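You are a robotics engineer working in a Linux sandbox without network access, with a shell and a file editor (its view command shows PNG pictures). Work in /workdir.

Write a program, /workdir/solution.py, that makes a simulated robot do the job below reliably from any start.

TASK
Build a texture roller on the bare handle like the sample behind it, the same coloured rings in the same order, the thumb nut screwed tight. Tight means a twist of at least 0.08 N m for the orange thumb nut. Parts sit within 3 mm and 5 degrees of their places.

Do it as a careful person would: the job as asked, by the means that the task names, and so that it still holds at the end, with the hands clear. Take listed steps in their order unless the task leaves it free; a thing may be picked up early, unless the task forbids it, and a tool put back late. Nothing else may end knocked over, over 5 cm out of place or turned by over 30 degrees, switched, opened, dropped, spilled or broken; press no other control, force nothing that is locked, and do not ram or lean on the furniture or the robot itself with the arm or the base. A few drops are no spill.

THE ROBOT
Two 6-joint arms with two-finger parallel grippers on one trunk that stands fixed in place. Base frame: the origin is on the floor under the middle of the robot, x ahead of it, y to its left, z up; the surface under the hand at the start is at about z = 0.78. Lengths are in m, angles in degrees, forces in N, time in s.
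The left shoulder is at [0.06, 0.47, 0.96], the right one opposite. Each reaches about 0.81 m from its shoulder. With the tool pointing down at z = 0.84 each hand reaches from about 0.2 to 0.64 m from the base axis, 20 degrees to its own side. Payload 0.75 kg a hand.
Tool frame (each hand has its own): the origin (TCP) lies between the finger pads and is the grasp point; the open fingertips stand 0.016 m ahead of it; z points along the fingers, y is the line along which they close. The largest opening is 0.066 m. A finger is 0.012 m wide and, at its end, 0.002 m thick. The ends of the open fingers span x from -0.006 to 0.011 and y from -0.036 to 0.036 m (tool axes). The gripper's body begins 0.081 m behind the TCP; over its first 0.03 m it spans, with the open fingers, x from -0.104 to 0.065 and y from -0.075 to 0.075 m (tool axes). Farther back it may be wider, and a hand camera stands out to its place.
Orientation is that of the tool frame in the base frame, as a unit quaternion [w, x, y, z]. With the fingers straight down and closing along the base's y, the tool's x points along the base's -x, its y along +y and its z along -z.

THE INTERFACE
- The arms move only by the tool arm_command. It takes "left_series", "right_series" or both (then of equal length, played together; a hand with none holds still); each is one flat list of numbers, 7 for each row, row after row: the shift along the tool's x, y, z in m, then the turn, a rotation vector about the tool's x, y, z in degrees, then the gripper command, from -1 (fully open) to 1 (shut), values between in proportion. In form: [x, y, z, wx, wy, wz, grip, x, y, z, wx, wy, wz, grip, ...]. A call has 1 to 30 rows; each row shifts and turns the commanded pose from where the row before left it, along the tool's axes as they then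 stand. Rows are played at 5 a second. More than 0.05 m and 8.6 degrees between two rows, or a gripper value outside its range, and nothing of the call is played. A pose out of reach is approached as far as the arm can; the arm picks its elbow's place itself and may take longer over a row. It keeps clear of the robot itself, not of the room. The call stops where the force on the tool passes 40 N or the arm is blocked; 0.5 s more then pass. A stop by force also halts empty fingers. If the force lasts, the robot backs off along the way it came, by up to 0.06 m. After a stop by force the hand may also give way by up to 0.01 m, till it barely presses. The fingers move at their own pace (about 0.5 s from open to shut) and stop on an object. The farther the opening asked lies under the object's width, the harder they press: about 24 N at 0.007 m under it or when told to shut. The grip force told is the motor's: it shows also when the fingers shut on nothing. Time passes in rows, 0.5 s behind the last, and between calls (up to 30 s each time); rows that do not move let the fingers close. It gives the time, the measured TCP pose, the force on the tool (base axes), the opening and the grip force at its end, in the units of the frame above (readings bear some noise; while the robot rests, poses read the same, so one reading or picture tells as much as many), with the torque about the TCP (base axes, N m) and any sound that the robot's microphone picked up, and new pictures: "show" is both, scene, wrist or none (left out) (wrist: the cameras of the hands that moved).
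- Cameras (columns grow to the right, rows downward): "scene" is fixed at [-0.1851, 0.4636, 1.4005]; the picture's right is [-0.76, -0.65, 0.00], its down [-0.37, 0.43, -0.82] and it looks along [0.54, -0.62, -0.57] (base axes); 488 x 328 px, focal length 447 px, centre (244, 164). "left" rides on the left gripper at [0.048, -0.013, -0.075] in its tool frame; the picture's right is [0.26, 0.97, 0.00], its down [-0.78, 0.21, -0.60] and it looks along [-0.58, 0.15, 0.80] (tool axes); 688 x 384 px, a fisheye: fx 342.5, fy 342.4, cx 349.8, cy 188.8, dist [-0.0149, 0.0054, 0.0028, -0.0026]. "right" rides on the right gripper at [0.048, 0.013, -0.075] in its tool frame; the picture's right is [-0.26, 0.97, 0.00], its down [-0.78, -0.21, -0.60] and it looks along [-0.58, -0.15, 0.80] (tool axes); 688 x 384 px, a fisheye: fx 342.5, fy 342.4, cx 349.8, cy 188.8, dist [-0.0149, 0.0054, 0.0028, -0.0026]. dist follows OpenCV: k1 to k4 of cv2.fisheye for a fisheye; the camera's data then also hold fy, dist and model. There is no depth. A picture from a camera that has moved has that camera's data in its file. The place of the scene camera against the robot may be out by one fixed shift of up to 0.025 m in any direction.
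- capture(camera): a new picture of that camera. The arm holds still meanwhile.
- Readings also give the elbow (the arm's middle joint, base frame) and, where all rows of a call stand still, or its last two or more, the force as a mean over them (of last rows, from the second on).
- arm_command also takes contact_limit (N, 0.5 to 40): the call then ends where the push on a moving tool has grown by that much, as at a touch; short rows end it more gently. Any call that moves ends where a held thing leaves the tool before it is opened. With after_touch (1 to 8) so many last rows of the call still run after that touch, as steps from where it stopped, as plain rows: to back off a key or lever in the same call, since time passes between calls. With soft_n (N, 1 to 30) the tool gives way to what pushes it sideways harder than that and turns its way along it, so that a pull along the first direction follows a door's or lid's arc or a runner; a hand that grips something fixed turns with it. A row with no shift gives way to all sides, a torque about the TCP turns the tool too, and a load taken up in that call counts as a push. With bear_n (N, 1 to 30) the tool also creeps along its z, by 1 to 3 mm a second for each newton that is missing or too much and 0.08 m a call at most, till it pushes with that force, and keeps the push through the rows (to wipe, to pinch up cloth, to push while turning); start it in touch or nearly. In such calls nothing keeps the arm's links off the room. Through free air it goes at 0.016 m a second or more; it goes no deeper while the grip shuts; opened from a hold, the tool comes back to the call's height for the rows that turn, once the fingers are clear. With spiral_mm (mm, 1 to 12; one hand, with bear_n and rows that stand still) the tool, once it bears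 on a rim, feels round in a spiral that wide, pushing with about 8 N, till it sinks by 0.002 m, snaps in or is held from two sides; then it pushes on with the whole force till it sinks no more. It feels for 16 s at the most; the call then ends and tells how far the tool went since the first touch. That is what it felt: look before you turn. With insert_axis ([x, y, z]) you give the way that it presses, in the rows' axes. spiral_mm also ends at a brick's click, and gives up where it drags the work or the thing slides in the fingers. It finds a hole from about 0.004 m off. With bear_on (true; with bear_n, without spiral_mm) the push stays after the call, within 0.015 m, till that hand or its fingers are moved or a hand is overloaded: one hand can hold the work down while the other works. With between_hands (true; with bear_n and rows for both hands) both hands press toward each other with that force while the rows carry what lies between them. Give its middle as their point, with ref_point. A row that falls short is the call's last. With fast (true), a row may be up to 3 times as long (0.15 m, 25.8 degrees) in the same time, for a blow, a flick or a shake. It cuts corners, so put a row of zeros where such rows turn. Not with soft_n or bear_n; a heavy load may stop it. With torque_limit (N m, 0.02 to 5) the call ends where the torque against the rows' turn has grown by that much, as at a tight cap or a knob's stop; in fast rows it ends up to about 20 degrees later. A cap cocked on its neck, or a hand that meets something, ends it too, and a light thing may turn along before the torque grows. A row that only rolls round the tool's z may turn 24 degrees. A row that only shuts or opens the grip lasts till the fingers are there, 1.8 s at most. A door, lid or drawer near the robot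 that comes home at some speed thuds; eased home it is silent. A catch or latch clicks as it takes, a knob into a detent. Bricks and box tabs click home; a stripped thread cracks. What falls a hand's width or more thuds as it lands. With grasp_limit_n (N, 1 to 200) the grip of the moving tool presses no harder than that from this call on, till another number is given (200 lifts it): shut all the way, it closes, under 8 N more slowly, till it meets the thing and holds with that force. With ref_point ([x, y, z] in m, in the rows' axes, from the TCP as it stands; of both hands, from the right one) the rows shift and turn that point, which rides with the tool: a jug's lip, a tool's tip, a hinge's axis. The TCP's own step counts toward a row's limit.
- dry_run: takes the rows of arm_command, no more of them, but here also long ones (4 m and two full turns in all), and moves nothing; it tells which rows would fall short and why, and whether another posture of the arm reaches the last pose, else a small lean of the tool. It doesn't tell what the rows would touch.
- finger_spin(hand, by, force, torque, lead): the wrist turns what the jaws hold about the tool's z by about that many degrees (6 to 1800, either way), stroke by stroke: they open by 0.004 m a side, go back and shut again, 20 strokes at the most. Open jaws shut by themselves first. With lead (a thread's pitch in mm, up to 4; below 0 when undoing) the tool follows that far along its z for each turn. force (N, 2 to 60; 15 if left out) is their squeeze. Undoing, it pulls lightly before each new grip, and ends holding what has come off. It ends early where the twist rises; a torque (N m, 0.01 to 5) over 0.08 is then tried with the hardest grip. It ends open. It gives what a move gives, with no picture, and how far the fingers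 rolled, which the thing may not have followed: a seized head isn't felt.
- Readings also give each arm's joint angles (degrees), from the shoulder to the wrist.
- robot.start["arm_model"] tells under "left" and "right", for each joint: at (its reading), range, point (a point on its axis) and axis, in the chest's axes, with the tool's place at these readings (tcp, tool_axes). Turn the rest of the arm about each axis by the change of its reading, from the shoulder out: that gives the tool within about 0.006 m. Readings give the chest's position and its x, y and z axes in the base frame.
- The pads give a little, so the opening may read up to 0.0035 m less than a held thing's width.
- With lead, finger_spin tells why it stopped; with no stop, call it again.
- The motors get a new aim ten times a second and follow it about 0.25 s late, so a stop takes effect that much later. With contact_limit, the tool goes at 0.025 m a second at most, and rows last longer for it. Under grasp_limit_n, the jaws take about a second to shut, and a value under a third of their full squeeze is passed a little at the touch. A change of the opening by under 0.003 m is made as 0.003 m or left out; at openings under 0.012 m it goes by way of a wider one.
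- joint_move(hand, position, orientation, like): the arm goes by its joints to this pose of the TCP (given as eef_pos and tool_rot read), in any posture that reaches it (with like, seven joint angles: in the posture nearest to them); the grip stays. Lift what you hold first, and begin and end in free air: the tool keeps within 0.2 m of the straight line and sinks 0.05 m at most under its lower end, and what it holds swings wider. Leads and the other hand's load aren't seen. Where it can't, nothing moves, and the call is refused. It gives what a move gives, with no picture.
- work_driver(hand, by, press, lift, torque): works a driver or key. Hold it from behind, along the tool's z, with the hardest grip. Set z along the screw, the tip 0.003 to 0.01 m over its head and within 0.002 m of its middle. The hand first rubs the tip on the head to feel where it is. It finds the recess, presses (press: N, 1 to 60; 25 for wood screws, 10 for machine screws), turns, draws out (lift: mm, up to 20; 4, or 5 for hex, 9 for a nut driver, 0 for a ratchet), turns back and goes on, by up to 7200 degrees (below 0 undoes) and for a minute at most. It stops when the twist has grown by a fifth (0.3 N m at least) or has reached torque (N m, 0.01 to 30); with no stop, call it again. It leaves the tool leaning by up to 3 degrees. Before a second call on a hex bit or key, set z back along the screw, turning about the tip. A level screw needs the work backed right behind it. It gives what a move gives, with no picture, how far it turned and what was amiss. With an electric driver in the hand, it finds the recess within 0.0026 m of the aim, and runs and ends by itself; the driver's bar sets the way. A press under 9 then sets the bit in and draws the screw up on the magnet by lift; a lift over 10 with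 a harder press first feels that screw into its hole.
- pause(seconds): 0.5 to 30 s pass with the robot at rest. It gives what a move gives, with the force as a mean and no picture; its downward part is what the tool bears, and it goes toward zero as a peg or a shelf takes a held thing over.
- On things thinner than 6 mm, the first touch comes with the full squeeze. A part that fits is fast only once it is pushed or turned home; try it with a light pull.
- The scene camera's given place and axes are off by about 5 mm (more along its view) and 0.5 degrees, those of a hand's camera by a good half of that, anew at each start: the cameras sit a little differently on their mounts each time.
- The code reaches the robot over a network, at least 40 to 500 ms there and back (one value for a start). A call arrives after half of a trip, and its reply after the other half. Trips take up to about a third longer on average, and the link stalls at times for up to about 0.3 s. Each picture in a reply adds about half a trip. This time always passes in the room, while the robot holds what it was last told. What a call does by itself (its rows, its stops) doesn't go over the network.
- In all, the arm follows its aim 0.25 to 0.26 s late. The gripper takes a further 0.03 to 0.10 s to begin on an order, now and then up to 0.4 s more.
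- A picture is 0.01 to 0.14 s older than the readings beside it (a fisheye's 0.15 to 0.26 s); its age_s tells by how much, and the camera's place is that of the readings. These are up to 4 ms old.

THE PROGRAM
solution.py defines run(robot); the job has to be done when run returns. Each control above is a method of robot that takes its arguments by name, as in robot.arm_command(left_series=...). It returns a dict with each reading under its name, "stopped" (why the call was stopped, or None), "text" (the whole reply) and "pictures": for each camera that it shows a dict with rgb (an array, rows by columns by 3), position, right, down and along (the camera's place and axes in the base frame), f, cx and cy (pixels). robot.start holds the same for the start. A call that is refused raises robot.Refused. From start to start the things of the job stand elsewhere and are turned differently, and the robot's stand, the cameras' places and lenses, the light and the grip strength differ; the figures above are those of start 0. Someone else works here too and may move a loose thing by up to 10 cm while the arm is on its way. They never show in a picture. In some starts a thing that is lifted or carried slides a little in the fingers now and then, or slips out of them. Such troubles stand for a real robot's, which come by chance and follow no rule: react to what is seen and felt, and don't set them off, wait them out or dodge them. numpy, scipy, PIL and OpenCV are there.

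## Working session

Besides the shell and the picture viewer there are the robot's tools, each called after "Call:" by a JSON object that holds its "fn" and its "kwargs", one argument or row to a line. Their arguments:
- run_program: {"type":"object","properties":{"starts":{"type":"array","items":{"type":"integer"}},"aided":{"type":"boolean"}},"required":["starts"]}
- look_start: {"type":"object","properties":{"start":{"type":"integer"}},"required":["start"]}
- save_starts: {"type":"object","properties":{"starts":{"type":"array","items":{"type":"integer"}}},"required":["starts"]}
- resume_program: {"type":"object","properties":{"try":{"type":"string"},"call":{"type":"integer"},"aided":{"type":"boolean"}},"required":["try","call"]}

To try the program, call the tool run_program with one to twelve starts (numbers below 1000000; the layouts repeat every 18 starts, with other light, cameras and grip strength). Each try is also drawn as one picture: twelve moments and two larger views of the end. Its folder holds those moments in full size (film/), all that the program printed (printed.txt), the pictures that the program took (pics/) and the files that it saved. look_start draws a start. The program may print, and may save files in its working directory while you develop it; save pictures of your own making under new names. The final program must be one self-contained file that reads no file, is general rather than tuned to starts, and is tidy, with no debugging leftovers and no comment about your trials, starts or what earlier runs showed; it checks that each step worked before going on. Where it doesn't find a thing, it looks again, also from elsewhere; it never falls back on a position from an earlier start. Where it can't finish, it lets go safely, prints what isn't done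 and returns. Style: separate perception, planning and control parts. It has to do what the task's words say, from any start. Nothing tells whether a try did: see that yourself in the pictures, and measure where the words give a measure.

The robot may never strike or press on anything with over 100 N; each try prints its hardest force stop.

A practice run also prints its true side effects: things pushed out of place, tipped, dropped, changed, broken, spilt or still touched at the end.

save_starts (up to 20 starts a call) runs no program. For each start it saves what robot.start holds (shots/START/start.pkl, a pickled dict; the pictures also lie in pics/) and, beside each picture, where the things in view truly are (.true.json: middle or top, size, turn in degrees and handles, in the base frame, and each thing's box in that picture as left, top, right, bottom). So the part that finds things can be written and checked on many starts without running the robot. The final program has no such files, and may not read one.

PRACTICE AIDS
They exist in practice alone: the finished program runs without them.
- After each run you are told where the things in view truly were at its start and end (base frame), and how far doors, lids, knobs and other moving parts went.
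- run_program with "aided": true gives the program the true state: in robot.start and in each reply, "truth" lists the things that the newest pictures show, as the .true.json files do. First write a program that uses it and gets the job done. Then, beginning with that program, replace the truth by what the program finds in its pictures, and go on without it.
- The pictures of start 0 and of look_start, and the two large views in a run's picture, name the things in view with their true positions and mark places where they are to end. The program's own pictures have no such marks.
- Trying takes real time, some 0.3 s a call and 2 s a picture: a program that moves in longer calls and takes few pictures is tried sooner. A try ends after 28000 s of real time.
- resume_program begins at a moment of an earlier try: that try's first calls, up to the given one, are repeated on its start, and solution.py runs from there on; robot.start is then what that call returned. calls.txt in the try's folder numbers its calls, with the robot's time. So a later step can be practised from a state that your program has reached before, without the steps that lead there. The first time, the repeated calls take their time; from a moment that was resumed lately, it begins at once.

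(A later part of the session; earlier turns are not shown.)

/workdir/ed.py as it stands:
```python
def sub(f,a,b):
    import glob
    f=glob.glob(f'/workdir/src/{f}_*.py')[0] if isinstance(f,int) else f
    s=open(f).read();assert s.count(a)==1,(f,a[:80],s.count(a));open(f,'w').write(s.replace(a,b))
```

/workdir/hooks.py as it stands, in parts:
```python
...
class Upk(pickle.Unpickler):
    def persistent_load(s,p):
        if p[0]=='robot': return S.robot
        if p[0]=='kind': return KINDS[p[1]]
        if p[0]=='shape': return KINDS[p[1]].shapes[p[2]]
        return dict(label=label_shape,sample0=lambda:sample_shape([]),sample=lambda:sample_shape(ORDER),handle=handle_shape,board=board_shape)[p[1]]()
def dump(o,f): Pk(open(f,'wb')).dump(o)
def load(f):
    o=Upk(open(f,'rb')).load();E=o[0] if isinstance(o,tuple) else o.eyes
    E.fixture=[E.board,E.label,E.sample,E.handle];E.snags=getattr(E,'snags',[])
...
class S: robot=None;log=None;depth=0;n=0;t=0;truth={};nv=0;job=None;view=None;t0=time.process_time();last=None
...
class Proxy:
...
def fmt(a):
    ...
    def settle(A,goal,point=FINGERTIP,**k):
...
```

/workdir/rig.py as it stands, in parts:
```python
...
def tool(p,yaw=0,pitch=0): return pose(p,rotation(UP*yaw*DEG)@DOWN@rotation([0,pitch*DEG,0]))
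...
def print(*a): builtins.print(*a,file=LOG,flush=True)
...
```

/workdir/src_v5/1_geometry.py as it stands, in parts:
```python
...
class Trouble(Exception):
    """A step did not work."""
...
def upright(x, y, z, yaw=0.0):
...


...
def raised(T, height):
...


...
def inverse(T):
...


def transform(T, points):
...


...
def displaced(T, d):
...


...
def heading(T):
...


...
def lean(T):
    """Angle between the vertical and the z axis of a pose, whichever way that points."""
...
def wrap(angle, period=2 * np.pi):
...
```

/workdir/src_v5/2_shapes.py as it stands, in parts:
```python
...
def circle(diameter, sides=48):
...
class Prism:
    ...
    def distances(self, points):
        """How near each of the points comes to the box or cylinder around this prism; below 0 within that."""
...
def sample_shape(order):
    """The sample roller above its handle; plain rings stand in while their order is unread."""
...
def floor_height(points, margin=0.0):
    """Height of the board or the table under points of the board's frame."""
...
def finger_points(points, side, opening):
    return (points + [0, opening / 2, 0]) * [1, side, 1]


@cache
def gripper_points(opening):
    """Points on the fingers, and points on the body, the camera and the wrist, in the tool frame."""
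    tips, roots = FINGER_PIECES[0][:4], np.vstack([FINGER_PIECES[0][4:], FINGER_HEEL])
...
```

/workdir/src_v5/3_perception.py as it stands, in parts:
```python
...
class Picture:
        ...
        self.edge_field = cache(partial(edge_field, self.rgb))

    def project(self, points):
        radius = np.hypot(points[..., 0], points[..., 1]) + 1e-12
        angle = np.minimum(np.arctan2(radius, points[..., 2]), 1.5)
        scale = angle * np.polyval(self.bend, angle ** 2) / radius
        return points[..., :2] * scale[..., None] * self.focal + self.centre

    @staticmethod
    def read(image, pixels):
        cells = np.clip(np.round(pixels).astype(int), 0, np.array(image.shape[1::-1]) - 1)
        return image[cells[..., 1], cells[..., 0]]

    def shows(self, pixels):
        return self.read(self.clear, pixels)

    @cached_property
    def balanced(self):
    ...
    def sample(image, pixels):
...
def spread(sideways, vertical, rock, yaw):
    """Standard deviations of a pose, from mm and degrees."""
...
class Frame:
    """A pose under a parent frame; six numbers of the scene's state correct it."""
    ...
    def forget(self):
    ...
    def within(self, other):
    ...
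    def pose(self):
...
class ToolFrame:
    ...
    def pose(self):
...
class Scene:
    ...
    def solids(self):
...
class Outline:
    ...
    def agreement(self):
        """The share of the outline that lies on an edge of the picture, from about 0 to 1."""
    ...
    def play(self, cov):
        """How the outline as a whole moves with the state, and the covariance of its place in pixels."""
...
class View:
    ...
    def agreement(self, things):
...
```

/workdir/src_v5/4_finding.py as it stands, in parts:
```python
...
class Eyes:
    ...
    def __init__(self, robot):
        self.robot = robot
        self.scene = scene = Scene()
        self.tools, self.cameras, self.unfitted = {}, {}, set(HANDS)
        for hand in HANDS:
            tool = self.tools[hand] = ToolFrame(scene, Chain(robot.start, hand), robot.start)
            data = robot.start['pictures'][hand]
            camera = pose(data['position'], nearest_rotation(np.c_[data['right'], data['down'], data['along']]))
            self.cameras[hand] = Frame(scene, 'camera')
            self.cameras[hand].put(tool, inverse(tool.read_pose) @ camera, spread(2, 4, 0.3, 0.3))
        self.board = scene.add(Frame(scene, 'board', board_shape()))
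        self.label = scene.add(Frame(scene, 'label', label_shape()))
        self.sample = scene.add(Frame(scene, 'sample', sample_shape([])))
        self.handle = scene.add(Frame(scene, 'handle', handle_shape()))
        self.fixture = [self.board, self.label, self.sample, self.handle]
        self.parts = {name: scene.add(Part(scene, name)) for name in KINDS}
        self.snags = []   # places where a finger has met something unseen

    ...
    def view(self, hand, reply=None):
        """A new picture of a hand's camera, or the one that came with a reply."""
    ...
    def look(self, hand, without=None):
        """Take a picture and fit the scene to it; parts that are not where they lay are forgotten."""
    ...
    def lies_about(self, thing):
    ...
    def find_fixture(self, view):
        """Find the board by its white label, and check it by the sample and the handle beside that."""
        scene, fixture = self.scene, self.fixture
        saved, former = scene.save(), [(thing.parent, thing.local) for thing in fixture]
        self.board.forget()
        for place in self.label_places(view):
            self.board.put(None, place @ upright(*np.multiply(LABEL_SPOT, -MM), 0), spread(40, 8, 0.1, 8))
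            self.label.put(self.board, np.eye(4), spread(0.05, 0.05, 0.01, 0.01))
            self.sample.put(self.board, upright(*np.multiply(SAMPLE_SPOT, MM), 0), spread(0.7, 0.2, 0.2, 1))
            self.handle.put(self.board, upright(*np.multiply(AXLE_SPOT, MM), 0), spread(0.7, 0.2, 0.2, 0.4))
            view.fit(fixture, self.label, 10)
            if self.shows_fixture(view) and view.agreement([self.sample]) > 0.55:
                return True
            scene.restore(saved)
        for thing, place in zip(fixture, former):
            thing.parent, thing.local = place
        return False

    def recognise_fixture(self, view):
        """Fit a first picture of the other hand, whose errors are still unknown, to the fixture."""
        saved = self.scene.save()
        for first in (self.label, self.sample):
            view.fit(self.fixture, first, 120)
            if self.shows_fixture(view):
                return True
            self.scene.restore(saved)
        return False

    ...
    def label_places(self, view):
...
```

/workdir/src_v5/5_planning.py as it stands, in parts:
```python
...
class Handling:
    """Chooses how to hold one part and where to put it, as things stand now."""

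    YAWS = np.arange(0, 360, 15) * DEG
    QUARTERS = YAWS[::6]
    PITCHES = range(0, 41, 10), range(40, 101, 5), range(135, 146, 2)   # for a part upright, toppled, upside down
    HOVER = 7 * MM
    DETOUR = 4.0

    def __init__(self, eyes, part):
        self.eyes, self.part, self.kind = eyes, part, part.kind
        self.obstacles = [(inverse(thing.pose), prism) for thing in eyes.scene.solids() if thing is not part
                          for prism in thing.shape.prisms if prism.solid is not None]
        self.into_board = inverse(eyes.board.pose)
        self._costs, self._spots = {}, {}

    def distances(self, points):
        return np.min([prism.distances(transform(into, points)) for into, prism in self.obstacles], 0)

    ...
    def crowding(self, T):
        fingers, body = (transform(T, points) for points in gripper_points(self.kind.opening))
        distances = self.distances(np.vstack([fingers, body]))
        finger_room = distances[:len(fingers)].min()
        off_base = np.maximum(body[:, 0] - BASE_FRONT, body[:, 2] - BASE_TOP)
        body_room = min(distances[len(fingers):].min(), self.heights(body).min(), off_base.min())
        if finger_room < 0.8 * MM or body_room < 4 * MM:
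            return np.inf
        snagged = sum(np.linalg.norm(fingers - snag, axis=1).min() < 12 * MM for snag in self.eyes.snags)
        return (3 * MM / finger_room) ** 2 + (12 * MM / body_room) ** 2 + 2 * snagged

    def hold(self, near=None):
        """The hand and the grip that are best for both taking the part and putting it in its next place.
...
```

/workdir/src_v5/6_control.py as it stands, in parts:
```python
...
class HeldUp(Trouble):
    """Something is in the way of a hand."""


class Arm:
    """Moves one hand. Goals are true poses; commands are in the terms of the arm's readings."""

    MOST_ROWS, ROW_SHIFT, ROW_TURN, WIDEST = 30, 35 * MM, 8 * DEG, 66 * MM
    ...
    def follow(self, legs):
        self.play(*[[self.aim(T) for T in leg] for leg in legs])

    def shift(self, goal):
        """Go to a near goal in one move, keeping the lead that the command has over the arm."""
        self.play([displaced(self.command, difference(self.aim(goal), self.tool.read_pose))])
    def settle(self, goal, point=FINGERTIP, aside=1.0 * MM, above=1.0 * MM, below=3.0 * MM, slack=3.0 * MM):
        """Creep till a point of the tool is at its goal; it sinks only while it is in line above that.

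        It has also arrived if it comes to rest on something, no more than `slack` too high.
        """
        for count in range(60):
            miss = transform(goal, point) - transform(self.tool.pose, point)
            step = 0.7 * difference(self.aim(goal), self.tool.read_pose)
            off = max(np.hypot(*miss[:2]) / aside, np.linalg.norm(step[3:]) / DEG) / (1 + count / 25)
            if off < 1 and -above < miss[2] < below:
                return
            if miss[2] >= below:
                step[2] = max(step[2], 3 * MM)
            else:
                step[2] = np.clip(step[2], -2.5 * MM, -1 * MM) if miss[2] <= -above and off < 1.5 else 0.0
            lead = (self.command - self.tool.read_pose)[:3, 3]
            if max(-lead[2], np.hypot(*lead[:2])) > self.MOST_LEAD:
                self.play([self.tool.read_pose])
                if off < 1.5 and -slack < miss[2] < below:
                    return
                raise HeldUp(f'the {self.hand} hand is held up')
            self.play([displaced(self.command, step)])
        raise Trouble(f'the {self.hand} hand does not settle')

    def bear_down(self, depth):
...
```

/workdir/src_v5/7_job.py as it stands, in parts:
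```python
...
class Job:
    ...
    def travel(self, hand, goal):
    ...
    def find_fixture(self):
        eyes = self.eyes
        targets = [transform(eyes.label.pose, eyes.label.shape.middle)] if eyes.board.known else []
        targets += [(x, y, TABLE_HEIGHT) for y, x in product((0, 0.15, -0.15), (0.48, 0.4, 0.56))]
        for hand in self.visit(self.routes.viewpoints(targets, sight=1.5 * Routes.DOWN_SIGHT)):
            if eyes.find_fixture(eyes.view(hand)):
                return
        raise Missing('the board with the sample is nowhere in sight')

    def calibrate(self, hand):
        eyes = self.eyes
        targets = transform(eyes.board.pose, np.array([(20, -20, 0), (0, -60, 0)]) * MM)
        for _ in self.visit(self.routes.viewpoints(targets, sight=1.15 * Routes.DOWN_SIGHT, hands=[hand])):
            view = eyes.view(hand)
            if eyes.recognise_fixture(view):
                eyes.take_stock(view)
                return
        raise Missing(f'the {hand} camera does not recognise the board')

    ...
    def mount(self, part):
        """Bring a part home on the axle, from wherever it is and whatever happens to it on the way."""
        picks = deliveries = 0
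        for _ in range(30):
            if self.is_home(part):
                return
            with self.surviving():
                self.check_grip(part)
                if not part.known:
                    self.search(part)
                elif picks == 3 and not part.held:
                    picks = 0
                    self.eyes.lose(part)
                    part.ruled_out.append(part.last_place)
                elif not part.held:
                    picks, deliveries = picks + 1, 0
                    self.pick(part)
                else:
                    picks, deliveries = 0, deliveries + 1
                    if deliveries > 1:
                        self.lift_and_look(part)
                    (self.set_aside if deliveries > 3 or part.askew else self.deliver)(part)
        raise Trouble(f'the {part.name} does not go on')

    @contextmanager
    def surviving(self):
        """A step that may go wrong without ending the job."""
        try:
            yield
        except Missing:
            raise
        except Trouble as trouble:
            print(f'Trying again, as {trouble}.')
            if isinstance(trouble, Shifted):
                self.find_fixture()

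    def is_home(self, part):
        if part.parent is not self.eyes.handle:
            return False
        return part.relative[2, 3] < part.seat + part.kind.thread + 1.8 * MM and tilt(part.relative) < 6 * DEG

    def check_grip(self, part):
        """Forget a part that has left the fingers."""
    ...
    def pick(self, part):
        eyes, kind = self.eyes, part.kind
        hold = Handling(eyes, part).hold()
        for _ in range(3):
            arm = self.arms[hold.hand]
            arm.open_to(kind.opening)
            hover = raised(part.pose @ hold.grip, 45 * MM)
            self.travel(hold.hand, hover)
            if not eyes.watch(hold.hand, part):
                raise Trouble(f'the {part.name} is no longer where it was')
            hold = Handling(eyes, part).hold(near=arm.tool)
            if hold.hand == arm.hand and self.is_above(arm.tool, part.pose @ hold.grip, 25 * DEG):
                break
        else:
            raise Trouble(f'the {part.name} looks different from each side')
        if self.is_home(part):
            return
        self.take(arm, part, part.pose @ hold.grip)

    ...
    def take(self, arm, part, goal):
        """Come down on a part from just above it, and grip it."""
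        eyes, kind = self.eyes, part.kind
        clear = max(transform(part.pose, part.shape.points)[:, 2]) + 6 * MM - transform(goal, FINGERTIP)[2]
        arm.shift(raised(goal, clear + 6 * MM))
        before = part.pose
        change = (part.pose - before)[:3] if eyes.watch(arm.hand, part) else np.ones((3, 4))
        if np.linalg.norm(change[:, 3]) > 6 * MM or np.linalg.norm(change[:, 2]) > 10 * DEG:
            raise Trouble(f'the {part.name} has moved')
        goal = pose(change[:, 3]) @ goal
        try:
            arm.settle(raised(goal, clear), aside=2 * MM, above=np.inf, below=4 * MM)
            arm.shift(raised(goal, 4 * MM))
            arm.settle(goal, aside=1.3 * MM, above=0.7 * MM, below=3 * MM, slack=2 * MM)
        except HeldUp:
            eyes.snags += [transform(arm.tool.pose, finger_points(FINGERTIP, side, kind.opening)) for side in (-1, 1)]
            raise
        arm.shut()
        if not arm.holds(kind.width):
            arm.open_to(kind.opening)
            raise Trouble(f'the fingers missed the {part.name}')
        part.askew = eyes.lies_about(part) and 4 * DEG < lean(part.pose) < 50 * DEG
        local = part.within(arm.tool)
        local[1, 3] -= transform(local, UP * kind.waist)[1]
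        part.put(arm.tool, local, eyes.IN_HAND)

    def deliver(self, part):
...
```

View /workdir/v/m.jpg

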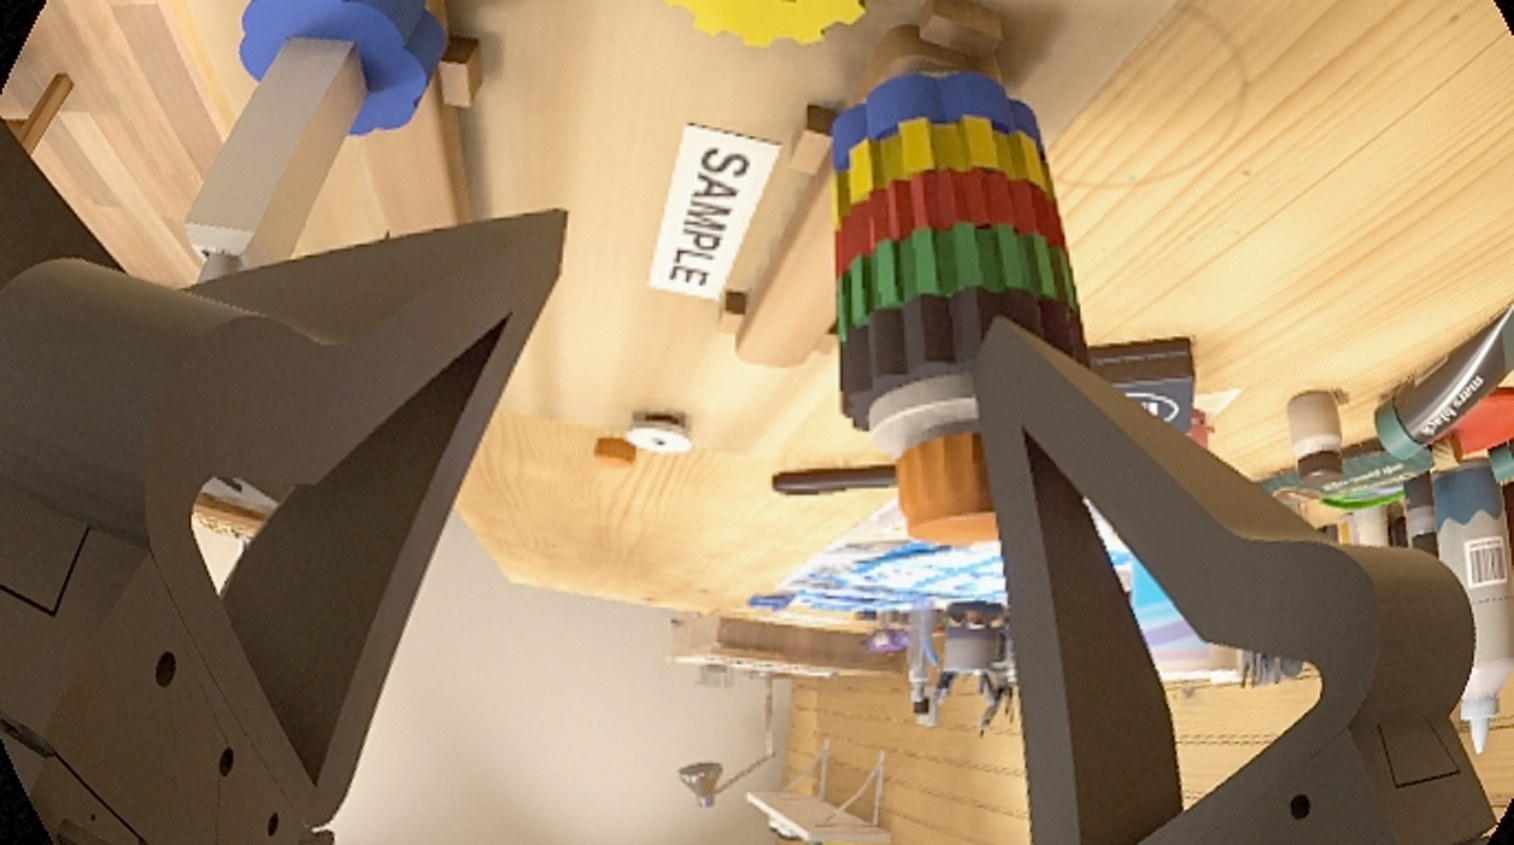

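```bash
cd /workdir; sed -n 1,247p src/2_shapes.py
```

```text
# ----------------------------------------------------------------------------
# Shapes of the things, each a few prisms along its own z (sizes in mm)
# ----------------------------------------------------------------------------

def circle(diameter, sides=48):
    angles = np.arange(sides) * 2 * np.pi / sides
    return diameter / 2 * np.c_[np.cos(angles), np.sin(angles)]


def rectangle(width, length):
    return np.array([[1, 1], [-1, 1], [-1, -1], [1, -1]]) * [width / 2, length / 2]


def rounded_bar(width, length, head_radius, tail_radius):
    corners = []
    for k, (sx, sy) in enumerate([(1, 1), (-1, 1), (-1, -1), (1, -1)]):
        radius = head_radius if sy > 0 else tail_radius
        angles = (k + np.linspace(0, 1, 6)) * np.pi / 2
        middle = [sx * (width / 2 - radius), sy * (length / 2 - radius)]
        corners.append(middle + radius * np.c_[np.cos(angles), np.sin(angles)])
    return np.vstack(corners)


def toothed(teeth, profile):
    """An outline that repeats a profile of (fraction of the pitch, radius)."""
    fractions, radii = np.array(profile).T
    angles = (np.arange(teeth)[:, None] + fractions).ravel() * 2 * np.pi / teeth
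    return np.tile(radii, teeth)[:, None] * np.c_[np.cos(angles), np.sin(angles)]


class Prism:
    """A solid with an optional hole. It gives points on its edges and tells what it hides."""

    GRID = 0.25 * MM

    def __init__(self, outline, bottom, top, hole=None, at=(0, 0), step=1.0, weight=1.0, walls=True, rim=True):
        self.outline = (outline + at) * MM
        self.hole = None if hole is None else (hole + at) * MM
        self.bottom, self.top = bottom * MM, top * MM
        self.step, self.weight, self.walls, self.rim = step * MM, weight, walls, rim
        self.low = np.r_[self.outline.min(0), self.bottom]
        self.high = np.r_[self.outline.max(0), self.top]
        self.solid = self._cross_section() if top - bottom > 1 else None

    def _cross_section(self):
        size = np.ceil((self.high - self.low)[:2] / self.GRID).astype(int) + 1
        section = np.zeros(size[::-1], np.uint8)
        for polygon, value in ((self.outline, 1), (self.hole, 0)):
            if polygon is not None:
                corners = np.round((polygon - self.low[:2]) / self.GRID * 16).astype(np.int32)
                cv2.fillPoly(section, [corners], value, shift=4)
        return cv2.erode(section, np.ones((3, 3)), borderValue=0).astype(bool)

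    def edges(self):
        """Rows of: point, direction, the normals of the two faces, and whether the crease shows."""
        rows = []
        for polygon in [self.outline] + ([] if self.hole is None else [self.hole[::-1]]):
            sides = np.roll(polygon, -1, 0) - polygon
            lengths = np.linalg.norm(sides, axis=1)
            along = np.c_[unit(sides), np.zeros(len(sides))]
            normals = np.cross(along, UP)
            ends = np.cumsum(lengths)
            count = int(ends[-1] / self.step)
            runs = (np.arange(count) + 0.5) * ends[-1] / count
            side = np.searchsorted(ends, runs)
            left = ends[side] - runs
            clear = (lengths[side] < 5 * MM) | (np.minimum(left, lengths[side] - left) > 0.6 * MM)
            side, left = side[clear], left[clear]
            points = polygon[side] + along[side, :2] * (lengths[side] - left)[:, None]
            ones = np.ones((len(side), 1))
            if self.rim:
                rows.append(np.c_[points, ones * self.top, along[side], normals[side], ones * UP, ones])
            if self.solid is None or not self.walls:
                continue
            rows.append(np.c_[points, ones * self.bottom, along[side], normals[side], ones * -UP, ones])
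            ones = np.ones((len(polygon), 1))
            for z in np.arange(self.bottom + self.step, self.top - 0.4 * self.step, self.step):
                rows.append(np.c_[polygon, ones * z, ones * UP, normals, np.roll(normals, 1, 0),
                                  ones * (len(polygon) == 4)])
        return np.vstack(rows)

    def skin(self):
        """Rows of: a point on the surface away from the edges, and its normal."""
        middle = (self.low + self.high)[:2] / 2
        ring = circle(2, 12) @ rotation(UP * 0.26)[:2, :2]
        reach = np.abs(self.outline - middle).max(0).min()
        inner = 0 if self.hole is None else np.linalg.norm(self.hole - middle, axis=1).max()
        ones = np.ones((len(ring), 1))
        face = middle + ring * (reach * 0.9 + inner) / 2
        wall = middle + ring * reach / (np.abs(ring).max(1, keepdims=True) if len(self.outline) == 4 else 1)
        rows = [np.zeros((0, 6))]
        if reach - inner > 2 * MM:
            rows += [np.c_[face, ones * self.top, ones * UP], np.c_[face, ones * self.bottom, ones * -UP]]
        if self.top - self.bottom > 8 * MM:
            rows += [np.c_[wall, ones * z, ring, 0 * ones] for z in np.linspace(self.bottom, self.top, 4)[1:3]]
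        return np.vstack(rows)

    def hides(self, points, eye):
        """Which of the points, given in this prism's frame, it hides from the eye."""
        hidden = np.zeros(len(points), bool)
        if self.solid is None:
            return hidden
        rays = eye - points + 1e-12
        shrink = np.array([0, 0, 0.3 * MM])
        a, b = (self.low + shrink - points) / rays, (self.high - shrink - points) / rays
        enter, leave = np.maximum(np.minimum(a, b).max(1), 0), np.minimum(np.maximum(a, b).min(1), 1)
        met = np.nonzero(leave > enter)[0]
        t = enter[met, None] + (leave - enter)[met, None] * np.linspace(0.02, 0.98, 12)
        cells = np.round((points[met, None, :2] + t[..., None] * rays[met, None, :2] - self.low[:2]) / self.GRID)
        cells = np.clip(cells.astype(int), 0, np.array(self.solid.shape[::-1]) - 1)
        hidden[met] = self.solid[cells[..., 1], cells[..., 0]].any(1)
        return hidden

    def distances(self, points):
        """How near each of the points comes to the box or cylinder around this prism; below 0 within that."""
        offsets, half = np.abs(points - (self.low + self.high) / 2), (self.high - self.low) / 2
        if len(self.outline) > 24:
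            offsets = np.c_[np.hypot(offsets[:, 0], offsets[:, 1]), np.zeros(len(points)), offsets[:, 2]]
        return np.linalg.norm(np.maximum(offsets - half, 0), axis=1) + np.minimum((offsets - half).max(1), 0)


class Shape:
    def __init__(self, prisms):
        self.prisms = prisms
        edges = [prism.edges() for prism in prisms]
        self.edges = np.vstack(edges)
        self.steps = np.concatenate([np.full(len(e), p.step) for e, p in zip(edges, prisms)])
        self.weights = np.concatenate([np.full(len(e), p.weight) for e, p in zip(edges, prisms)])
        self.ranks = np.random.default_rng(0).permutation(len(self.edges)) / len(self.edges)
        skin = np.vstack([prism.skin() for prism in prisms])
        self.skin = skin[np.all([prism.distances(skin[:, :3] + skin[:, 3:] * MM) > 0 for prism in prisms], 0)]
        low, high = np.min([p.low for p in prisms], 0), np.max([p.high for p in prisms], 0)
        self.middle, self.radius = (low + high) / 2, np.linalg.norm(high - low) / 2
        self.width, self.height = (high - low)[:2].max(), high[2]
        self.points = self.edges[self.ranks * len(self.edges) < 120, :3]

    def rested(self, R):
        """The pose in which it rests, turned by `R`, on the plane z = 0 with its middle over the origin."""
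        x, y, _ = R @ self.middle
        return pose((-x, -y, -(self.edges[:, :3] @ R[2]).min()), R)


def square_teeth(root, tip):
    return [(0, root), (0.08, tip), (0.29, tip), (0.5, tip), (0.58, root), (0.79, root)]


RING_OUTLINES = {
    'green': toothed(20, square_teeth(21.0, 23.0)),
    'yellow': toothed(12, square_teeth(20.5, 23.0)),
    'purple': toothed(8, square_teeth(20.5, 23.0)),
    'red': toothed(28, [(0, 23.0), (0.5, 21.0)]),
    'black': toothed(16, [(k / 8, 21.7 + 1.25 * np.cos(k * np.pi / 4)) for k in range(8)]),
    'blue': toothed(8, [(k / 8, 20.6 + 2.4 * abs(np.cos(k * np.pi / 8))) for k in range(8)]),
}
RING_SEATS = 22.9 + 12.06 * np.arange(5)
BOARD_SIZE, BOARD_THICKNESS = (240, 540), 9
AXLE_SPOT, SAMPLE_SPOT, LABEL_SPOT, LABEL_SIZE = (-50, 40), (78, 40), (41.9, -45.3), (26.3, 90.4)
PEDESTALS, PEDESTAL_HEIGHT = {'disc': ((50, -232), 20), 'washer': ((-45, -168), 14)}, 8
AXLE_TOP, ROLLER_TOP, TABLE_HEIGHT = 102 * MM, 106 * MM, 0.78
SEATS = {'core': 18.5 * MM, 'disc': 83.4 * MM, 'washer': 88.5 * MM, 'nut': 92.3 * MM}
BASE_FRONT, BASE_TOP = 0.18, 0.86


def ring_shapes(colour):
    """A ring as it looks with either face up."""
    outline = RING_OUTLINES[colour]
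    return [Shape([Prism(face, 0, 12, rectangle(16.6, 16.6), step=0.8)])
            for face in (outline, outline[::-1] * [1, -1])]


def bar_prism(x=0.0, y=0.0):
    return Prism(rounded_bar(27.8, 164.5, 7, 13), 0, 13.2, at=(x, y - 67.7), step=2, weight=0.3)


def nut_prisms(bottom=0.0):
    """The fluted body, chamfered into a smooth cap."""
    return [Prism(circle(25.1), bottom, bottom + 12.5, step=0.8, rim=False),
            Prism(circle(24.4), bottom + 12.5, bottom + 13.8, step=0.8, walls=False)]


def sample_shape(order):
    """The sample roller above its handle; plain rings stand in while their order is unread."""
    rings = [Prism(RING_OUTLINES[colour], seat, seat + 12, step=0.8) for colour, seat in zip(order, RING_SEATS)]
    return Shape((rings or [Prism(circle(44.5), 23, 83.3)]) + [Prism(circle(36), 83.5, 88.5), *nut_prisms(92)])


def handle_shape():
    return Shape([bar_prism(), Prism(circle(14), 13.2, 18.3), Prism(circle(8), 18.3, 92, weight=0.5),
                  Prism(circle(5.9), 92, 101, step=0.6)])


def label_shape():
    return Shape([Prism(rectangle(*LABEL_SIZE), 0, 0.3, at=LABEL_SPOT)])


def board_shape():
    cleats = []
    for x, y in (AXLE_SPOT, SAMPLE_SPOT):
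        cleats += [(rectangle(7.5, 16), (x + side, y + along)) for side in (-18, 18) for along in (-30, -129)]
        cleats += [(rectangle(16, 8), (x, y + along)) for along in (18.9, -154.4)]
    prisms = [Prism(outline, 0, 9.6, at=at, step=1.5, weight=0.5) for outline, at in cleats]
    prisms += [Prism(circle(width), 0, PEDESTAL_HEIGHT, at=at, weight=0.1) for at, width in PEDESTALS.values()]
    return Shape(prisms + [bar_prism(*SAMPLE_SPOT), Prism(rectangle(*BOARD_SIZE), -0.1, 0, step=4, weight=0.3)])


def floor_height(points, margin=0.0):
    """Height of the board or the table under points of the board's frame."""
    on_board = (np.abs(points[..., :2]) < np.array(BOARD_SIZE) / 2 * MM + margin).all(-1)
    return np.where(on_board, 0.0, -BOARD_THICKNESS * MM)


class Kind(NamedTuple):
    """What is known of a kind of loose part."""
    shapes: list
    colour: str       # None for bare steel, which mirrors what is around it
    crispness: float  # the share of its outline that usually shows as an edge
    square: bool      # whether it has a square hole or shaft, so that its yaw matters
    lying: float      # angle of its axis from the vertical when it has toppled, or None
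    width: float      # between the fingers
    waist: float      # height of the place where it is gripped
    bite: float       # how far the fingertips go beyond that place
    let_go: float     # height on the axle from which it slides home by itself
    thread: float = 0.0    # the last part of its way, which it has to be screwed
    capped: bool = False   # whether its hole is closed at the top

    @property
    def opening(self):
        return self.width + 18 * MM


KINDS = {colour: Kind(ring_shapes(colour), colour, 0.6, True, 90 * DEG, 46 * MM, 6 * MM, 2.5 * MM, 75 * MM)
         for colour in RING_OUTLINES}
KINDS.update(
    core=Kind([Shape([Prism(circle(36), 0, 4.1, rectangle(8.6, 8.6)),
                      Prism(rectangle(16, 16), 4.1, 61.2),
                      Prism(rectangle(12, 12), 61.2, 65, rectangle(8.6, 8.6), walls=False)])],
              'white', 0.75, True, 100 * DEG, 16 * MM, 48 * MM, 3 * MM, 95 * MM),
    disc=Kind([Shape([Prism(circle(36), 0, 4.9, circle(8.2), step=0.8)])],
              'white', 0.85, False, 90 * DEG, 36 * MM, 2.5 * MM, 3.5 * MM, 95 * MM),
    washer=Kind([Shape([Prism(circle(19.6), 0, 3, circle(8.6), step=0.6, weight=0.15, rim=False),
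                        Prism(circle(19.4), 0, 3, circle(8.6), step=0.6, weight=1.6, walls=False)])],
                None, 0.8, False, None, 19.6 * MM, 1.5 * MM, 3.5 * MM, 95 * MM),
    nut=Kind([Shape(nut_prisms())], 'orange', 0.75, False, 90 * DEG, 26 * MM, 6.8 * MM, 3 * MM, 98.3 * MM,
             thread=6 * MM, capped=True))
```

```bash
cd /workdir; cat ed.py; cat > t34.py <<'E'
from ed import sub
sub(5,'''        self.obstacles = [(inverse(thing.pose), prism) for thing in eyes.scene.solids() if thing is not part
                          for prism in thing.shape.prisms if prism.solid is not None]
''','''        self.obstacles = [(inverse(thing.pose), prism, transform(thing.pose, (prism.low + prism.high) / 2)[2])
                          for thing in eyes.scene.solids() if thing is not part
                          for prism in thing.shape.prisms if prism.solid is not None]
''')
sub(5,'''    def distances(self, points):
        return np.min([prism.distances(transform(into, points)) for into, prism in self.obstacles], 0)
''','''    def distances(self, points, rising=True):
        """How near each point comes to the other things: on its way straight up, or else just where it is."""
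        return np.min([prism.distances(transform(into, np.maximum(points, rising * level * UP - 10 * (1 - UP))))
                       for into, prism, level in self.obstacles], 0)
''')
E
python t34.py; cat > t35.py <<'E'
from hooks import *
import sys
j=load(sys.argv[1]);E=j.eyes;S.job=j;p=E.parts[sys.argv[2]]
odd=len(sys.argv)>3
if odd: Handling.QUARTERS0=Handling.QUARTERS
rng=np.random.default_rng(0)
print('     '+''.join('%5d'%x for x in range(-110,150,12)))
for y in range(112,-60,-12):
    row=''
    for x in range(-110,150,12):
        z=floor_height(np.array([x,y,0])*MM,-5*MM)
        p.put(E.board,upright(x*MM,y*MM,z,rng.uniform(-.3,.3)),spread(1,1,1,1))
        H=Handling(E,p)
        if H.distances(transform(p.pose,p.shape.points),False).min()<0 or H.distances(transform(p.pose,p.shape.middle[None]),False).min()<p.shape.width/2*.9 or 110<x<140: row+='    .';continue
        try: h=H.hold();row+='%4.0f%s'%(h.cost,h.hand[0])
        except Trouble: row+='    X'
    print('%4d '%y+row,flush=True)
E
time python t35.py runs/044_start1403/replay/job_yellow_113.pkl yellow
```

```text
def sub(f,a,b):
    import glob
    f=glob.glob(f'/workdir/src/{f}_*.py')[0] if isinstance(f,int) else f
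    s=open(f).read();assert s.count(a)==1,(f,a[:80],s.count(a));open(f,'w').write(s.replace(a,b))
      -110  -98  -86  -74  -62  -50  -38  -26  -14   -2   10   22   34   46   58   70   82   94  106  118  130  142
 112    3l    .    .    .    .    .   3l    .    .    .    .    .   3l   3l   3l   5l   3l   7l  12l    .    .    X
 100    2l   2l   2l   2l   2l   2l   2l   2l   3l   3l   4l   3l   3l   3l   3l   3l   4l   9l   9l    .    .    X
  88    2l   2l   3l   2l   3l   2l   2l   3l   3l   5l   3l   4l   3l   3l   6l  12l   9l  21l    X    .    .    X
  76    2l   2l   3l    .    .    .    .    .   3l   5l   3l   4l   3l   5l    .    .    .    .    X    .    .  37l
  64    2l   2l   4l    .    .    .    .    .   6l   7l  16l   4l    X    .    .    .    .    .    .    .    .    X
  52    2l   2l    .    .    .    .    .    .    .    X  13l    X    X    .    .    .    .    .    .    .    .    X
  40    2l   3l   3l    .    .    .    .    .    .    X    X    X    X    .    .    .    .    .    .    .    .    X
  28    2l   2l    .    .    .    .    .    .    .    X    X    X    X    .    .    .    .    .    .    .    .    X
  16    2l   2l    .    .    .    .    .    .    .    X  14r    X    .    .    .    .    .    .    .    .    .    X
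   4    2l   3l    .    .    .    .    .    .    .  18r   6r    X    .    .    .    .    .    .    .    .    .    X
  -8    3r   3l    .    .    .    .    .    .    .    X   4r   4r    X    .    .    .    .    .    .    .    .    X
 -20    3r   3r    .    .    .    .    .    .    .    X   4r   5r    X    .    .    .    .    .    .    .    .    X
 -32    3r   3r    .    .    .    .    .    .    .  10r   3r   4r   7r    .    .    .    .    .    .    .    .    X
 -44    3r   3r    .    .    .    .    .    .    .   5r   3r   3r   4r    .    .    .    .    .    .    .    .    X
 -56    3r   3r   3r    .    .    .    .    .    .   5r   3r   3r   3r    .    .    .    .    .    .    .    .    X
real	0m52.259s
user	0m51.511s
sys	0m0.058s
```

```bash
cd /workdir; cat > t34.py <<'E'
from ed import sub
sub(5,'''        yaws = self.QUARTERS if kind.square else self.YAWS
        for pitch, sign, yaw, hand in product(np.radians(pitches), (1, -1), yaws, HANDS):
''','''        yaws = self.QUARTERS if part.name == 'core' else self.YAWS
        for pitch, sign, yaw, hand in product(np.radians(pitches), (1, -1), yaws, HANDS):
''')
sub(5,'''            cost = ((T - ideal)[2, 3] / (2 * MM)) ** 2
''','''            cost = ((T - ideal)[2, 3] / (2 * MM)) ** 2 + self.DETOUR * (kind.square and yaw not in self.QUARTERS)
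''')
E
python t34.py; time python t35.py runs/044_start1403/replay/job_yellow_113.pkl yellow; ls runs/045_start1403/job*
```

```text
      -110  -98  -86  -74  -62  -50  -38  -26  -14   -2   10   22   34   46   58   70   82   94  106  118  130  142
 112    3l    .    .    .    .    .   3l    .    .    .    .    .   3l   3l   3l   5l   3l   7l   8l    .    .  22l
 100    2l   2l   2l   2l   2l   2l   2l   2l   3l   3l   4l   3l   3l   3l   3l   3l   4l   8l   9l    .    .  29l
  88    2l   2l   3l   2l   3l   2l   2l   3l   3l   5l   3l   4l   3l   3l   6l   7l   8l  10l  11l    .    .  33l
  76    2l   2l   3l    .    .    .    .    .   3l   5l   3l   4l   3l   5l    .    .    .    .    X    .    .  37l
  64    2l   2l   4l    .    .    .    .    .   6l   7l  11l   4l   9l    .    .    .    .    .    .    .    .    X
  52    2l   2l    .    .    .    .    .    .    .    X  13l  13l    X    .    .    .    .    .    .    .    .    X
  40    2l   3l   3l    .    .    .    .    .    .  13l    X    X    X    .    .    .    .    .    .    .    .    X
  28    2l   2l    .    .    .    .    .    .    .  14l    X    X    X    .    .    .    .    .    .    .    .    X
  16    2l   2l    .    .    .    .    .    .    .  20r  14r  19r    .    .    .    .    .    .    .    .    .    X
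   4    2l   3l    .    .    .    .    .    .    .  18r   6r   8r    .    .    .    .    .    .    .    .    .    X
  -8    3r   3l    .    .    .    .    .    .    .  18r   4r   4r  11r    .    .    .    .    .    .    .    .  37r
 -20    3r   3r    .    .    .    .    .    .    .  13r   4r   5r   7r    .    .    .    .    .    .    .    .  36r
 -32    3r   3r    .    .    .    .    .    .    .   8r   3r   4r   7r    .    .    .    .    .    .    .    .  30r
 -44    3r   3r    .    .    .    .    .    .    .   5r   3r   3r   4r    .    .    .    .    .    .    .    .  17r
 -56    3r   3r   3r    .    .    .    .    .    .   5r   3r   3r   3r    .    .    .    .    .    .    .    .  13r
runs/045_start1403/job_black_195.pkl
runs/045_start1403/job_blue_56.pkl
runs/045_start1403/job_core_17.pkl
runs/045_start1403/job_disc_229.pkl
runs/045_start1403/job_green_162.pkl
runs/045_start1403/job_nut_287.pkl
runs/045_start1403/job_nut_317.pkl
runs/045_start1403/job_red_131.pkl
runs/045_start1403/job_washer_259.pkl
runs/045_start1403/job_yellow_92.pkl
real	1m48.258s
user	1m47.473s
sys	0m0.091s
```

```bash
cd /workdir; cat > t34.py <<'E'
from ed import sub
sub(5,'''        return np.min([prism.distances(transform(into, np.maximum(points, rising * level * UP - 10 * (1 - UP))))
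                       for into, prism, level in self.obstacles], 0)
''','''        return np.min([prism.distances(transform(into, np.maximum(points, [-np.inf, -np.inf, rising * level])))
                       for into, prism, level in self.obstacles], 0)
''')
sub(5,'''    DETOUR = 4.0

''','''    DETOUR = 4.0
    ROOM = 10 * MM   # what a hand needs round it when it moves at speed

''')
sub(5,'''        snagged = sum(np.linalg.norm(fingers - snag, axis=1).min() < 12 * MM for snag in self.eyes.snags)
        return (3 * MM / finger_room) ** 2 + (12 * MM / body_room) ** 2 + 2 * snagged
''','''        tips = fingertips(T, self.kind.opening)
        snagged = sum(np.linalg.norm((tips - snag)[:, :2], axis=1).min() < 12 * MM for snag in self.eyes.snags)
        return (3 * MM / finger_room) ** 2 + (12 * MM / body_room) ** 2 + 2 * snagged

    def narrows(self, T):
        """The height above a pose from which the hand has to creep down, for want of room beside something."""
        points = transform(T, np.vstack(gripper_points(self.kind.opening)))
        heights = np.arange(0, 2 * ROLLER_TOP, 5 * MM)
        return next((height for height in heights if self.distances(points + height * UP).min() > self.ROOM), 0.0)

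    def way_out(self, T):
        """The shift along the floor that takes the part, gripped at `T`, away from something tall beside or over it."""
        own = transform(self.part.pose, self.part.shape.points)
        both = np.vstack([own, transform(T, np.vstack(gripper_points(self.kind.width)))])

        def cost(shift):
            above = self.distances(own + shift + 25 * MM * UP).min()
            beside = min(self.distances(both + share * shift, rising=False).min() for share in (0.5, 1.0))
            return max(self.ROOM - above, 0) + 2 * shift.any() * max(1 * MM - beside, 0) + 0.2 * np.linalg.norm(shift)

        return min((np.r_[step, 0] * MM for size in (0, 16, 32, 48) for step in circle(size, 12)), key=cost)
''')
sub(2,'''    return (points + [0, opening / 2, 0]) * [1, side, 1]
''','''    return (points + [0, opening / 2, 0]) * [1, side, 1]


def fingertips(T, opening):
    return transform(T, np.array([finger_points(FINGERTIP, side, opening) for side in (-1, 1)]))
''')
sub(6,'''        self.play(*[[self.aim(T) for T in leg] for leg in legs])
''','''        self.play(*[[self.aim(T) for T in leg] for leg in legs])
        if (self.tool.read_pose - self.command)[2, 3] > self.MOST_LEAD:
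            raise self.give_way()
''')
sub(6,'''                self.play([self.tool.read_pose])
                if off < 1.5 and -slack < miss[2] < below:
                    return
                raise HeldUp(f'the {self.hand} hand is held up')
            self.play([displaced(self.command, step)])
        raise Trouble(f'the {self.hand} hand does not settle')
''','''                trouble = self.give_way()
                if off < 1.5 and -slack < miss[2] < below:
                    return
                raise trouble
            self.play([displaced(self.command, step)])
        raise Trouble(f'the {self.hand} hand does not settle')

    def give_way(self):
        """Stop pressing on what is in the way. Returns the trouble to report."""
        self.play([self.tool.read_pose])
        return HeldUp(f'the {self.hand} hand is held up')

    def creep(self, goal):
        """Sink to a goal below in small steps, keeping in line."""
        while (self.tool.pose - goal)[2, 3] > 2 * MM:
            stage = raised(goal, max((self.tool.pose - goal)[2, 3] - 30 * MM, 0.0))
            self.settle(stage, aside=1.3 * MM, above=2 * MM, below=6 * MM, slack=0.0)
''')
sub(7,'''                    picks, deliveries = picks + 1, 0
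                    self.pick(part)
''','''                    picks, deliveries = picks + 1, 0
                    with self.noting_snags():
                        self.pick(part)
''')
sub(7,'''    def is_home(self, part):
''','''    @contextmanager
    def noting_snags(self):
        """Remember where the fingers are held up, so that the next grip keeps away from there."""
        try:
            yield
        except HeldUp as held_up:
            self.eyes.snags.extend(held_up.fingertips)
            raise

    def is_home(self, part):
''')
sub(6,'''    """Something is in the way of a hand."""
''','''    """Something is in the way of a hand."""

    def __init__(self, tool):
        super().__init__(f'the {tool.hand} hand is held up')
        self.fingertips = fingertips(tool.pose, tool.opening)
''')
sub(6,'''        self.play([self.tool.read_pose])
        return HeldUp(f'the {self.hand} hand is held up')
''','''        self.play([self.tool.read_pose])
        return HeldUp(self.tool)
''')
sub(7,'''            hover = raised(part.pose @ hold.grip, 45 * MM)
            self.travel(hold.hand, hover)
''','''            self.approach(arm, part, raised(part.pose @ hold.grip, 45 * MM))
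''')
sub(7,'''    @staticmethod
    def is_above(''','''    def approach(self, arm, part, goal):
        """Travel to a pose over a part; where the way down is narrow, look first and then creep."""
        height = Handling(self.eyes, part).narrows(goal)
        self.travel(arm.hand, raised(goal, height))
        if height:
            self.eyes.look(arm.hand)
            arm.creep(goal)

    @staticmethod
    def is_above(''')
sub(7,'''        arm.shift(raised(goal, clear + 6 * MM))
        before''','''        above = raised(goal, clear + 6 * MM)
        (arm.creep if Handling(eyes, part).narrows(above) else arm.shift)(above)
        before''')
sub(7,'''        try:
            arm.settle(raised(goal, clear), aside=2 * MM, above=np.inf, below=4 * MM)
            arm.shift(raised(goal, 4 * MM))
            arm.settle(goal, aside=1.3 * MM, above=0.7 * MM, below=3 * MM, slack=2 * MM)
        except HeldUp:
            eyes.snags += [transform(arm.tool.pose, finger_points(FINGERTIP, side, kind.opening)) for side in (-1, 1)]
            raise
''','''        arm.settle(raised(goal, clear), aside=2 * MM, above=np.inf, below=4 * MM)
        arm.shift(raised(goal, 4 * MM))
        arm.settle(goal, aside=1.3 * MM, above=0.7 * MM, below=3 * MM, slack=2 * MM)
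''')
sub(7,'''        part.askew = eyes.lies_about(part) and 4 * DEG < lean(part.pose) < 50 * DEG
        local = part.within(arm.tool)
        local[1, 3] -= transform(local, UP * kind.waist)[1]
        part.put(arm.tool, local, eyes.IN_HAND)
''','''        from_floor = eyes.lies_about(part)
        part.askew = from_floor and 4 * DEG < lean(part.pose) < 50 * DEG
        local = part.within(arm.tool)
        local[1, 3] -= transform(local, UP * kind.waist)[1]
        part.put(arm.tool, local, eyes.IN_HAND)
        way_out = Handling(eyes, part).way_out(arm.tool.pose)
        if from_floor and way_out.any():
            arm.settle(pose(way_out + 3 * MM * UP) @ arm.tool.pose, aside=2 * MM, above=np.inf, below=2 * MM)
''')
sub(7,'''            if eyes.find_fixture(eyes.view(hand)):
                return
''','''            view = eyes.view(hand)
            if eyes.board.known and eyes.recognise_fixture(view) or eyes.find_fixture(view):
                return
''')
sub(4,'''        self.board.forget()
        for place in self.label_places(view):
''','''        least = 0.55 if self.sample.shape is PLAIN_SAMPLE else 0.33   # teeth are too fine to show from afar
        self.board.forget()
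        for place in self.label_places(view):
''')
sub(4,"view.agreement([self.sample]) > 0.55:","view.agreement([self.sample]) > least:")
sub(4,"Frame(scene, 'sample', sample_shape([]))","Frame(scene, 'sample', PLAIN_SAMPLE)")
sub(2,'''def handle_shape():''','''PLAIN_SAMPLE = sample_shape([])


def handle_shape():''')
sub(4,'''        """Fit a first picture of the other hand, whose errors are still unknown, to the fixture."""''','''        """Fit a picture to the fixture where that is known to be, though the arm's errors may be large."""''')
E
python t34.py; cat > t36.py <<'E'
from hooks import *
import glob
# would the normal picks of earlier runs change?
for f in sorted(glob.glob('runs/03[3-7]_*/job_*.pkl')+glob.glob('runs/045*/job_*.pkl'))[::3][:110]:
    try: j=load(f)
    except Exception as e: print(f,e);continue
    E=j.eyes;S.job=j;p=E.parts[f.split('job_')[1].split('_')[0]]
    if not p.known or not E.lies_about(p): continue
    H=Handling(E,p);t=time.time();h=H.hold();T=p.pose@h.grip
    clear=max(transform(p.pose,p.shape.points)[:,2])+6*MM-transform(T,FINGERTIP)[2]
    odd=abs(wrap(heading(h.grip),np.pi/2))>.05 and p.kind.square
    r=H.narrows(raised(T,.045)),H.narrows(raised(T,clear+.006)),H.way_out(T)
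    if p.name=='core' or odd or r[0] or r[1] or r[2].any(): print(f,'%.1f'%h.cost,h.hand,'odd' if odd else '',fmt(T),r[:2],r[2]*1000,'%.1fs'%(time.time()-t),flush=True)
print('done')
E
ls -d runs/03[3-7]* | wc -l; time python t36.py
```

```text
8
runs/033_start95/job_core_14.pkl 9.1 right  [ 558. -298.  841.] yaw46 lean20 (np.float64(0.0), np.float64(0.0)) [0. 0. 0.] 1.1s
runs/033_start96/job_core_14.pkl 0.6 right  [ 348. -249.  850.] yaw52 lean10 (np.float64(0.0), np.float64(0.0)) [0. 0. 0.] 0.6s
runs/045_start1403/job_core_17.pkl 5.7 right  [490. -13. 848.] yaw-91 lean20 (np.float64(0.0), np.float64(0.0)) [0. 0. 0.] 0.9s
done
real	0m14.647s
user	0m14.605s
sys	0m0.109s
```

```bash
cd /workdir; sed -i 's/sample0=lambda:sample_shape(\[\])/sample0=lambda:PLAIN_SAMPLE/' hooks.py; ls runs/*/job_core*.pkl | cut -d/ -f2 | cut -d_ -f1 | uniq -c | tr '\n' ' '; sed -i "s#sorted(glob.glob('runs/03\[3-7\]_\*/job_\*.pkl')+glob.glob('runs/045\*/job_\*.pkl'))\[::3\]\[:110\]#sorted(glob.glob('runs/02[6-9]_*/job_*.pkl')+glob.glob('runs/03*/job_*.pkl'))[::1][:400]#" t36.py; time timeout 550 python t36.py
```

```text
      2 012       3 017       4 020      12 022       4 024      12 025       6 026       6 027       6 028       4 030       4 033       8 038       1 045 runs/026_start77/job_core_17.pkl 8.8 right  [ 559. -300.  840.] yaw46 lean20 (np.float64(0.0), np.float64(0.0)) [0. 0. 0.] 1.1s
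runs/026_start78/job_core_14.pkl 0.6 right  [ 352. -248.  850.] yaw52 lean10 (np.float64(0.0), np.float64(0.0)) [0. 0. 0.] 0.6s
runs/026_start79/job_core_16.pkl 5.2 right  [ 368. -195.  849.] yaw52 lean10 (np.float64(0.0), np.float64(0.0)) [0. 0. 0.] 1.1s
runs/026_start81/job_core_14.pkl 2.6 right  [ 297. -226.  850.] yaw37 lean20 (np.float64(0.0), np.float64(0.0)) [0. 0. 0.] 0.9s
runs/026_start82/job_core_14.pkl 0.9 left  [389.  -7. 850.] yaw-66 lean10 (np.float64(0.0), np.float64(0.0)) [0. 0. 0.] 0.9s
runs/027_start77/job_core_17.pkl 8.7 right  [ 558. -302.  841.] yaw46 lean20 (np.float64(0.0), np.float64(0.0)) [0. 0. 0.] 1.1s
runs/027_start82/job_core_14.pkl 0.9 left  [387.  -8. 847.] yaw-66 lean10 (np.float64(0.0), np.float64(0.0)) [0. 0. 0.] 0.9s
runs/027_start83/job_core_19.pkl 7.7 right  [415. -97. 852.] yaw81 lean20 (np.float64(0.0), np.float64(0.0)) [0. 0. 0.] 1.6s
runs/027_start86/job_core_17.pkl 8.3 left  [529.   7. 849.] yaw-36 lean30 (np.float64(0.0), np.float64(0.0)) [0. 0. 0.] 0.8sTraceback (most recent call last):
  File "/workdir/t36.py", line 9, in <module>
    H=Handling(E,p);t=time.time();h=H.hold();T=p.pose@h.grip
                                    ~~~~~~^^
  File "/workdir/src/5_planning.py", line 224, in hold
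    raise Trouble(f'no hand can take the {part.name}')
dev.Trouble: no hand can take the nut

real	1m39.134s
user	1m39.019s
sys	0m0.090s
```

```bash
cd /workdir; python - <<'E'
from ed import sub
sub('t36.py',"H=Handling(E,p);t=time.time();h=H.hold();T=p.pose@h.grip","""H=Handling(E,p);t=time.time()
    try: h=H.hold()
    except Trouble: print(f,'NONE',est(p),{k:v.known for k,v in E.parts.items() if not v.known});continue
    T=p.pose@h.grip""")
sub('t36.py',"sorted(glob.glob('runs/02[6-9]_*/job_*.pkl')+","sorted(glob.glob('runs/02[7-9]_*/job_*.pkl')+")
sub('t36.py',"p.name=='core' or ","")
E
time timeout 570 python t36.py
```

```text
runs/027_start87/job_nut_520.pkl NONE nut[board] [ 190.8 -106.1] z-9.2 yaw1 tilt0.3 {}
done
real	4m22.325s
user	4m21.596s
sys	0m0.184s
```

```bash
cd /workdir; cat runs/027_start87/printed.txt | tail -12; ./lg 027_start87 515 560 'stock|settled' | cut -c1-200 | head -30
```

```text
60 Trying again, as practice drop.
245 Trying again, as practice drop.
330 Trying again, as practice drop.
397 Trying again, as practice drop.
473 Trying again, as practice drop.
520 Trying again, as no hand can take the nut.
520 Trying again, as no hand can take the nut.
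520 Trying again, as no hand can take the nut.
545 Trying again, as practice drop.
690 end cpu 266
517 watch True washer[left] [-50.7 41.2] z93.6 yaw-29 tilt1.4 axle[-0.7 0.9] inhand[3.7 0.1 16.6] b0.77 fix0.66 TRUE [-51 41] z[95 98] yaw-165.0 tilt1
520 watch True washer[handle] [-49.6 40 ] z88.5 yaw1 tilt1.8 axle[0.1 -0.1] b0.93 fix0.71 TRUE [-50 40] z[88 91] yaw-166.0 tilt0
520 MOUNTED washer[handle] [-49.6 40 ] z88.5 yaw1 tilt1.8 axle[0.1 -0.1] TRUE [-50 40] z[88 91] yaw-166.0 tilt0 cpu 240
520 mount nut
520 pick nut
520 PRINT Trying again, as no hand can take the nut.
520 pick nut
520 PRINT Trying again, as no hand can take the nut.
520 pick nut
520 PRINT Trying again, as no hand can take the nut.
520 search nut
520 travel right [549 -84 974] yaw-3 lean25
523 find False nut unknown b0.00 TRUE [-46 -232] z[0 14] yaw-90.0 tilt0
523 travel right [480 -96 974] yaw-0 lean10
525 find False nut unknown b0.00 TRUE [-46 -232] z[0 14] yaw-90.0 tilt0
525 travel left [396 67 974] yaw0 lean5
529 find True nut[board] [-44.9 -231.7] z0.1 yaw0 tilt0.0 b1.02 TRUE [-46 -232] z[0 14] yaw-90.0 tilt0
529 confirm nut 0.8
529 travel right [398 -176 974] yaw35 lean0
532 watch True nut[board] [-45.2 -232.7] z0.1 yaw-0 tilt0.0 b1.06 fix0.65 TRUE [-46 -232] z[0 14] yaw-90.0 tilt0
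532 pick nut
532 hold 5.2 right [427 -157 809] yaw30 lean10 -> 4.9 board [-96 -60 0] yaw-30 lean0 tool [377 16 809] yaw-0 lean10
533 travel right [427 -157 854] yaw30 lean10
535 watch True nut[board] [-45.6 -232.7] z0.4 yaw-1 tilt0.1 b1.10 fix0.64 TRUE [-46 -232] z[0 14] yaw-90.0 tilt0
535 hold 5.2 right [427 -157 810] yaw29 lean10 -> 4.9 board [-96 -60 0] yaw-30 lean0 tool [377 15 809] yaw-0 lean10
535 take right nut [427 -157 810] yaw29 lean10
537 watch True nut[board] [-45.6 -232.7] z0.1 yaw-1 tilt0.1 b1.05 fix0.57 TRUE [-46 -232] z[0 14] yaw-90.0 tilt0
542 shut 25.0
542 deliver nut
542 set_down nut [-96 -60 0] yaw-30 lean0
```

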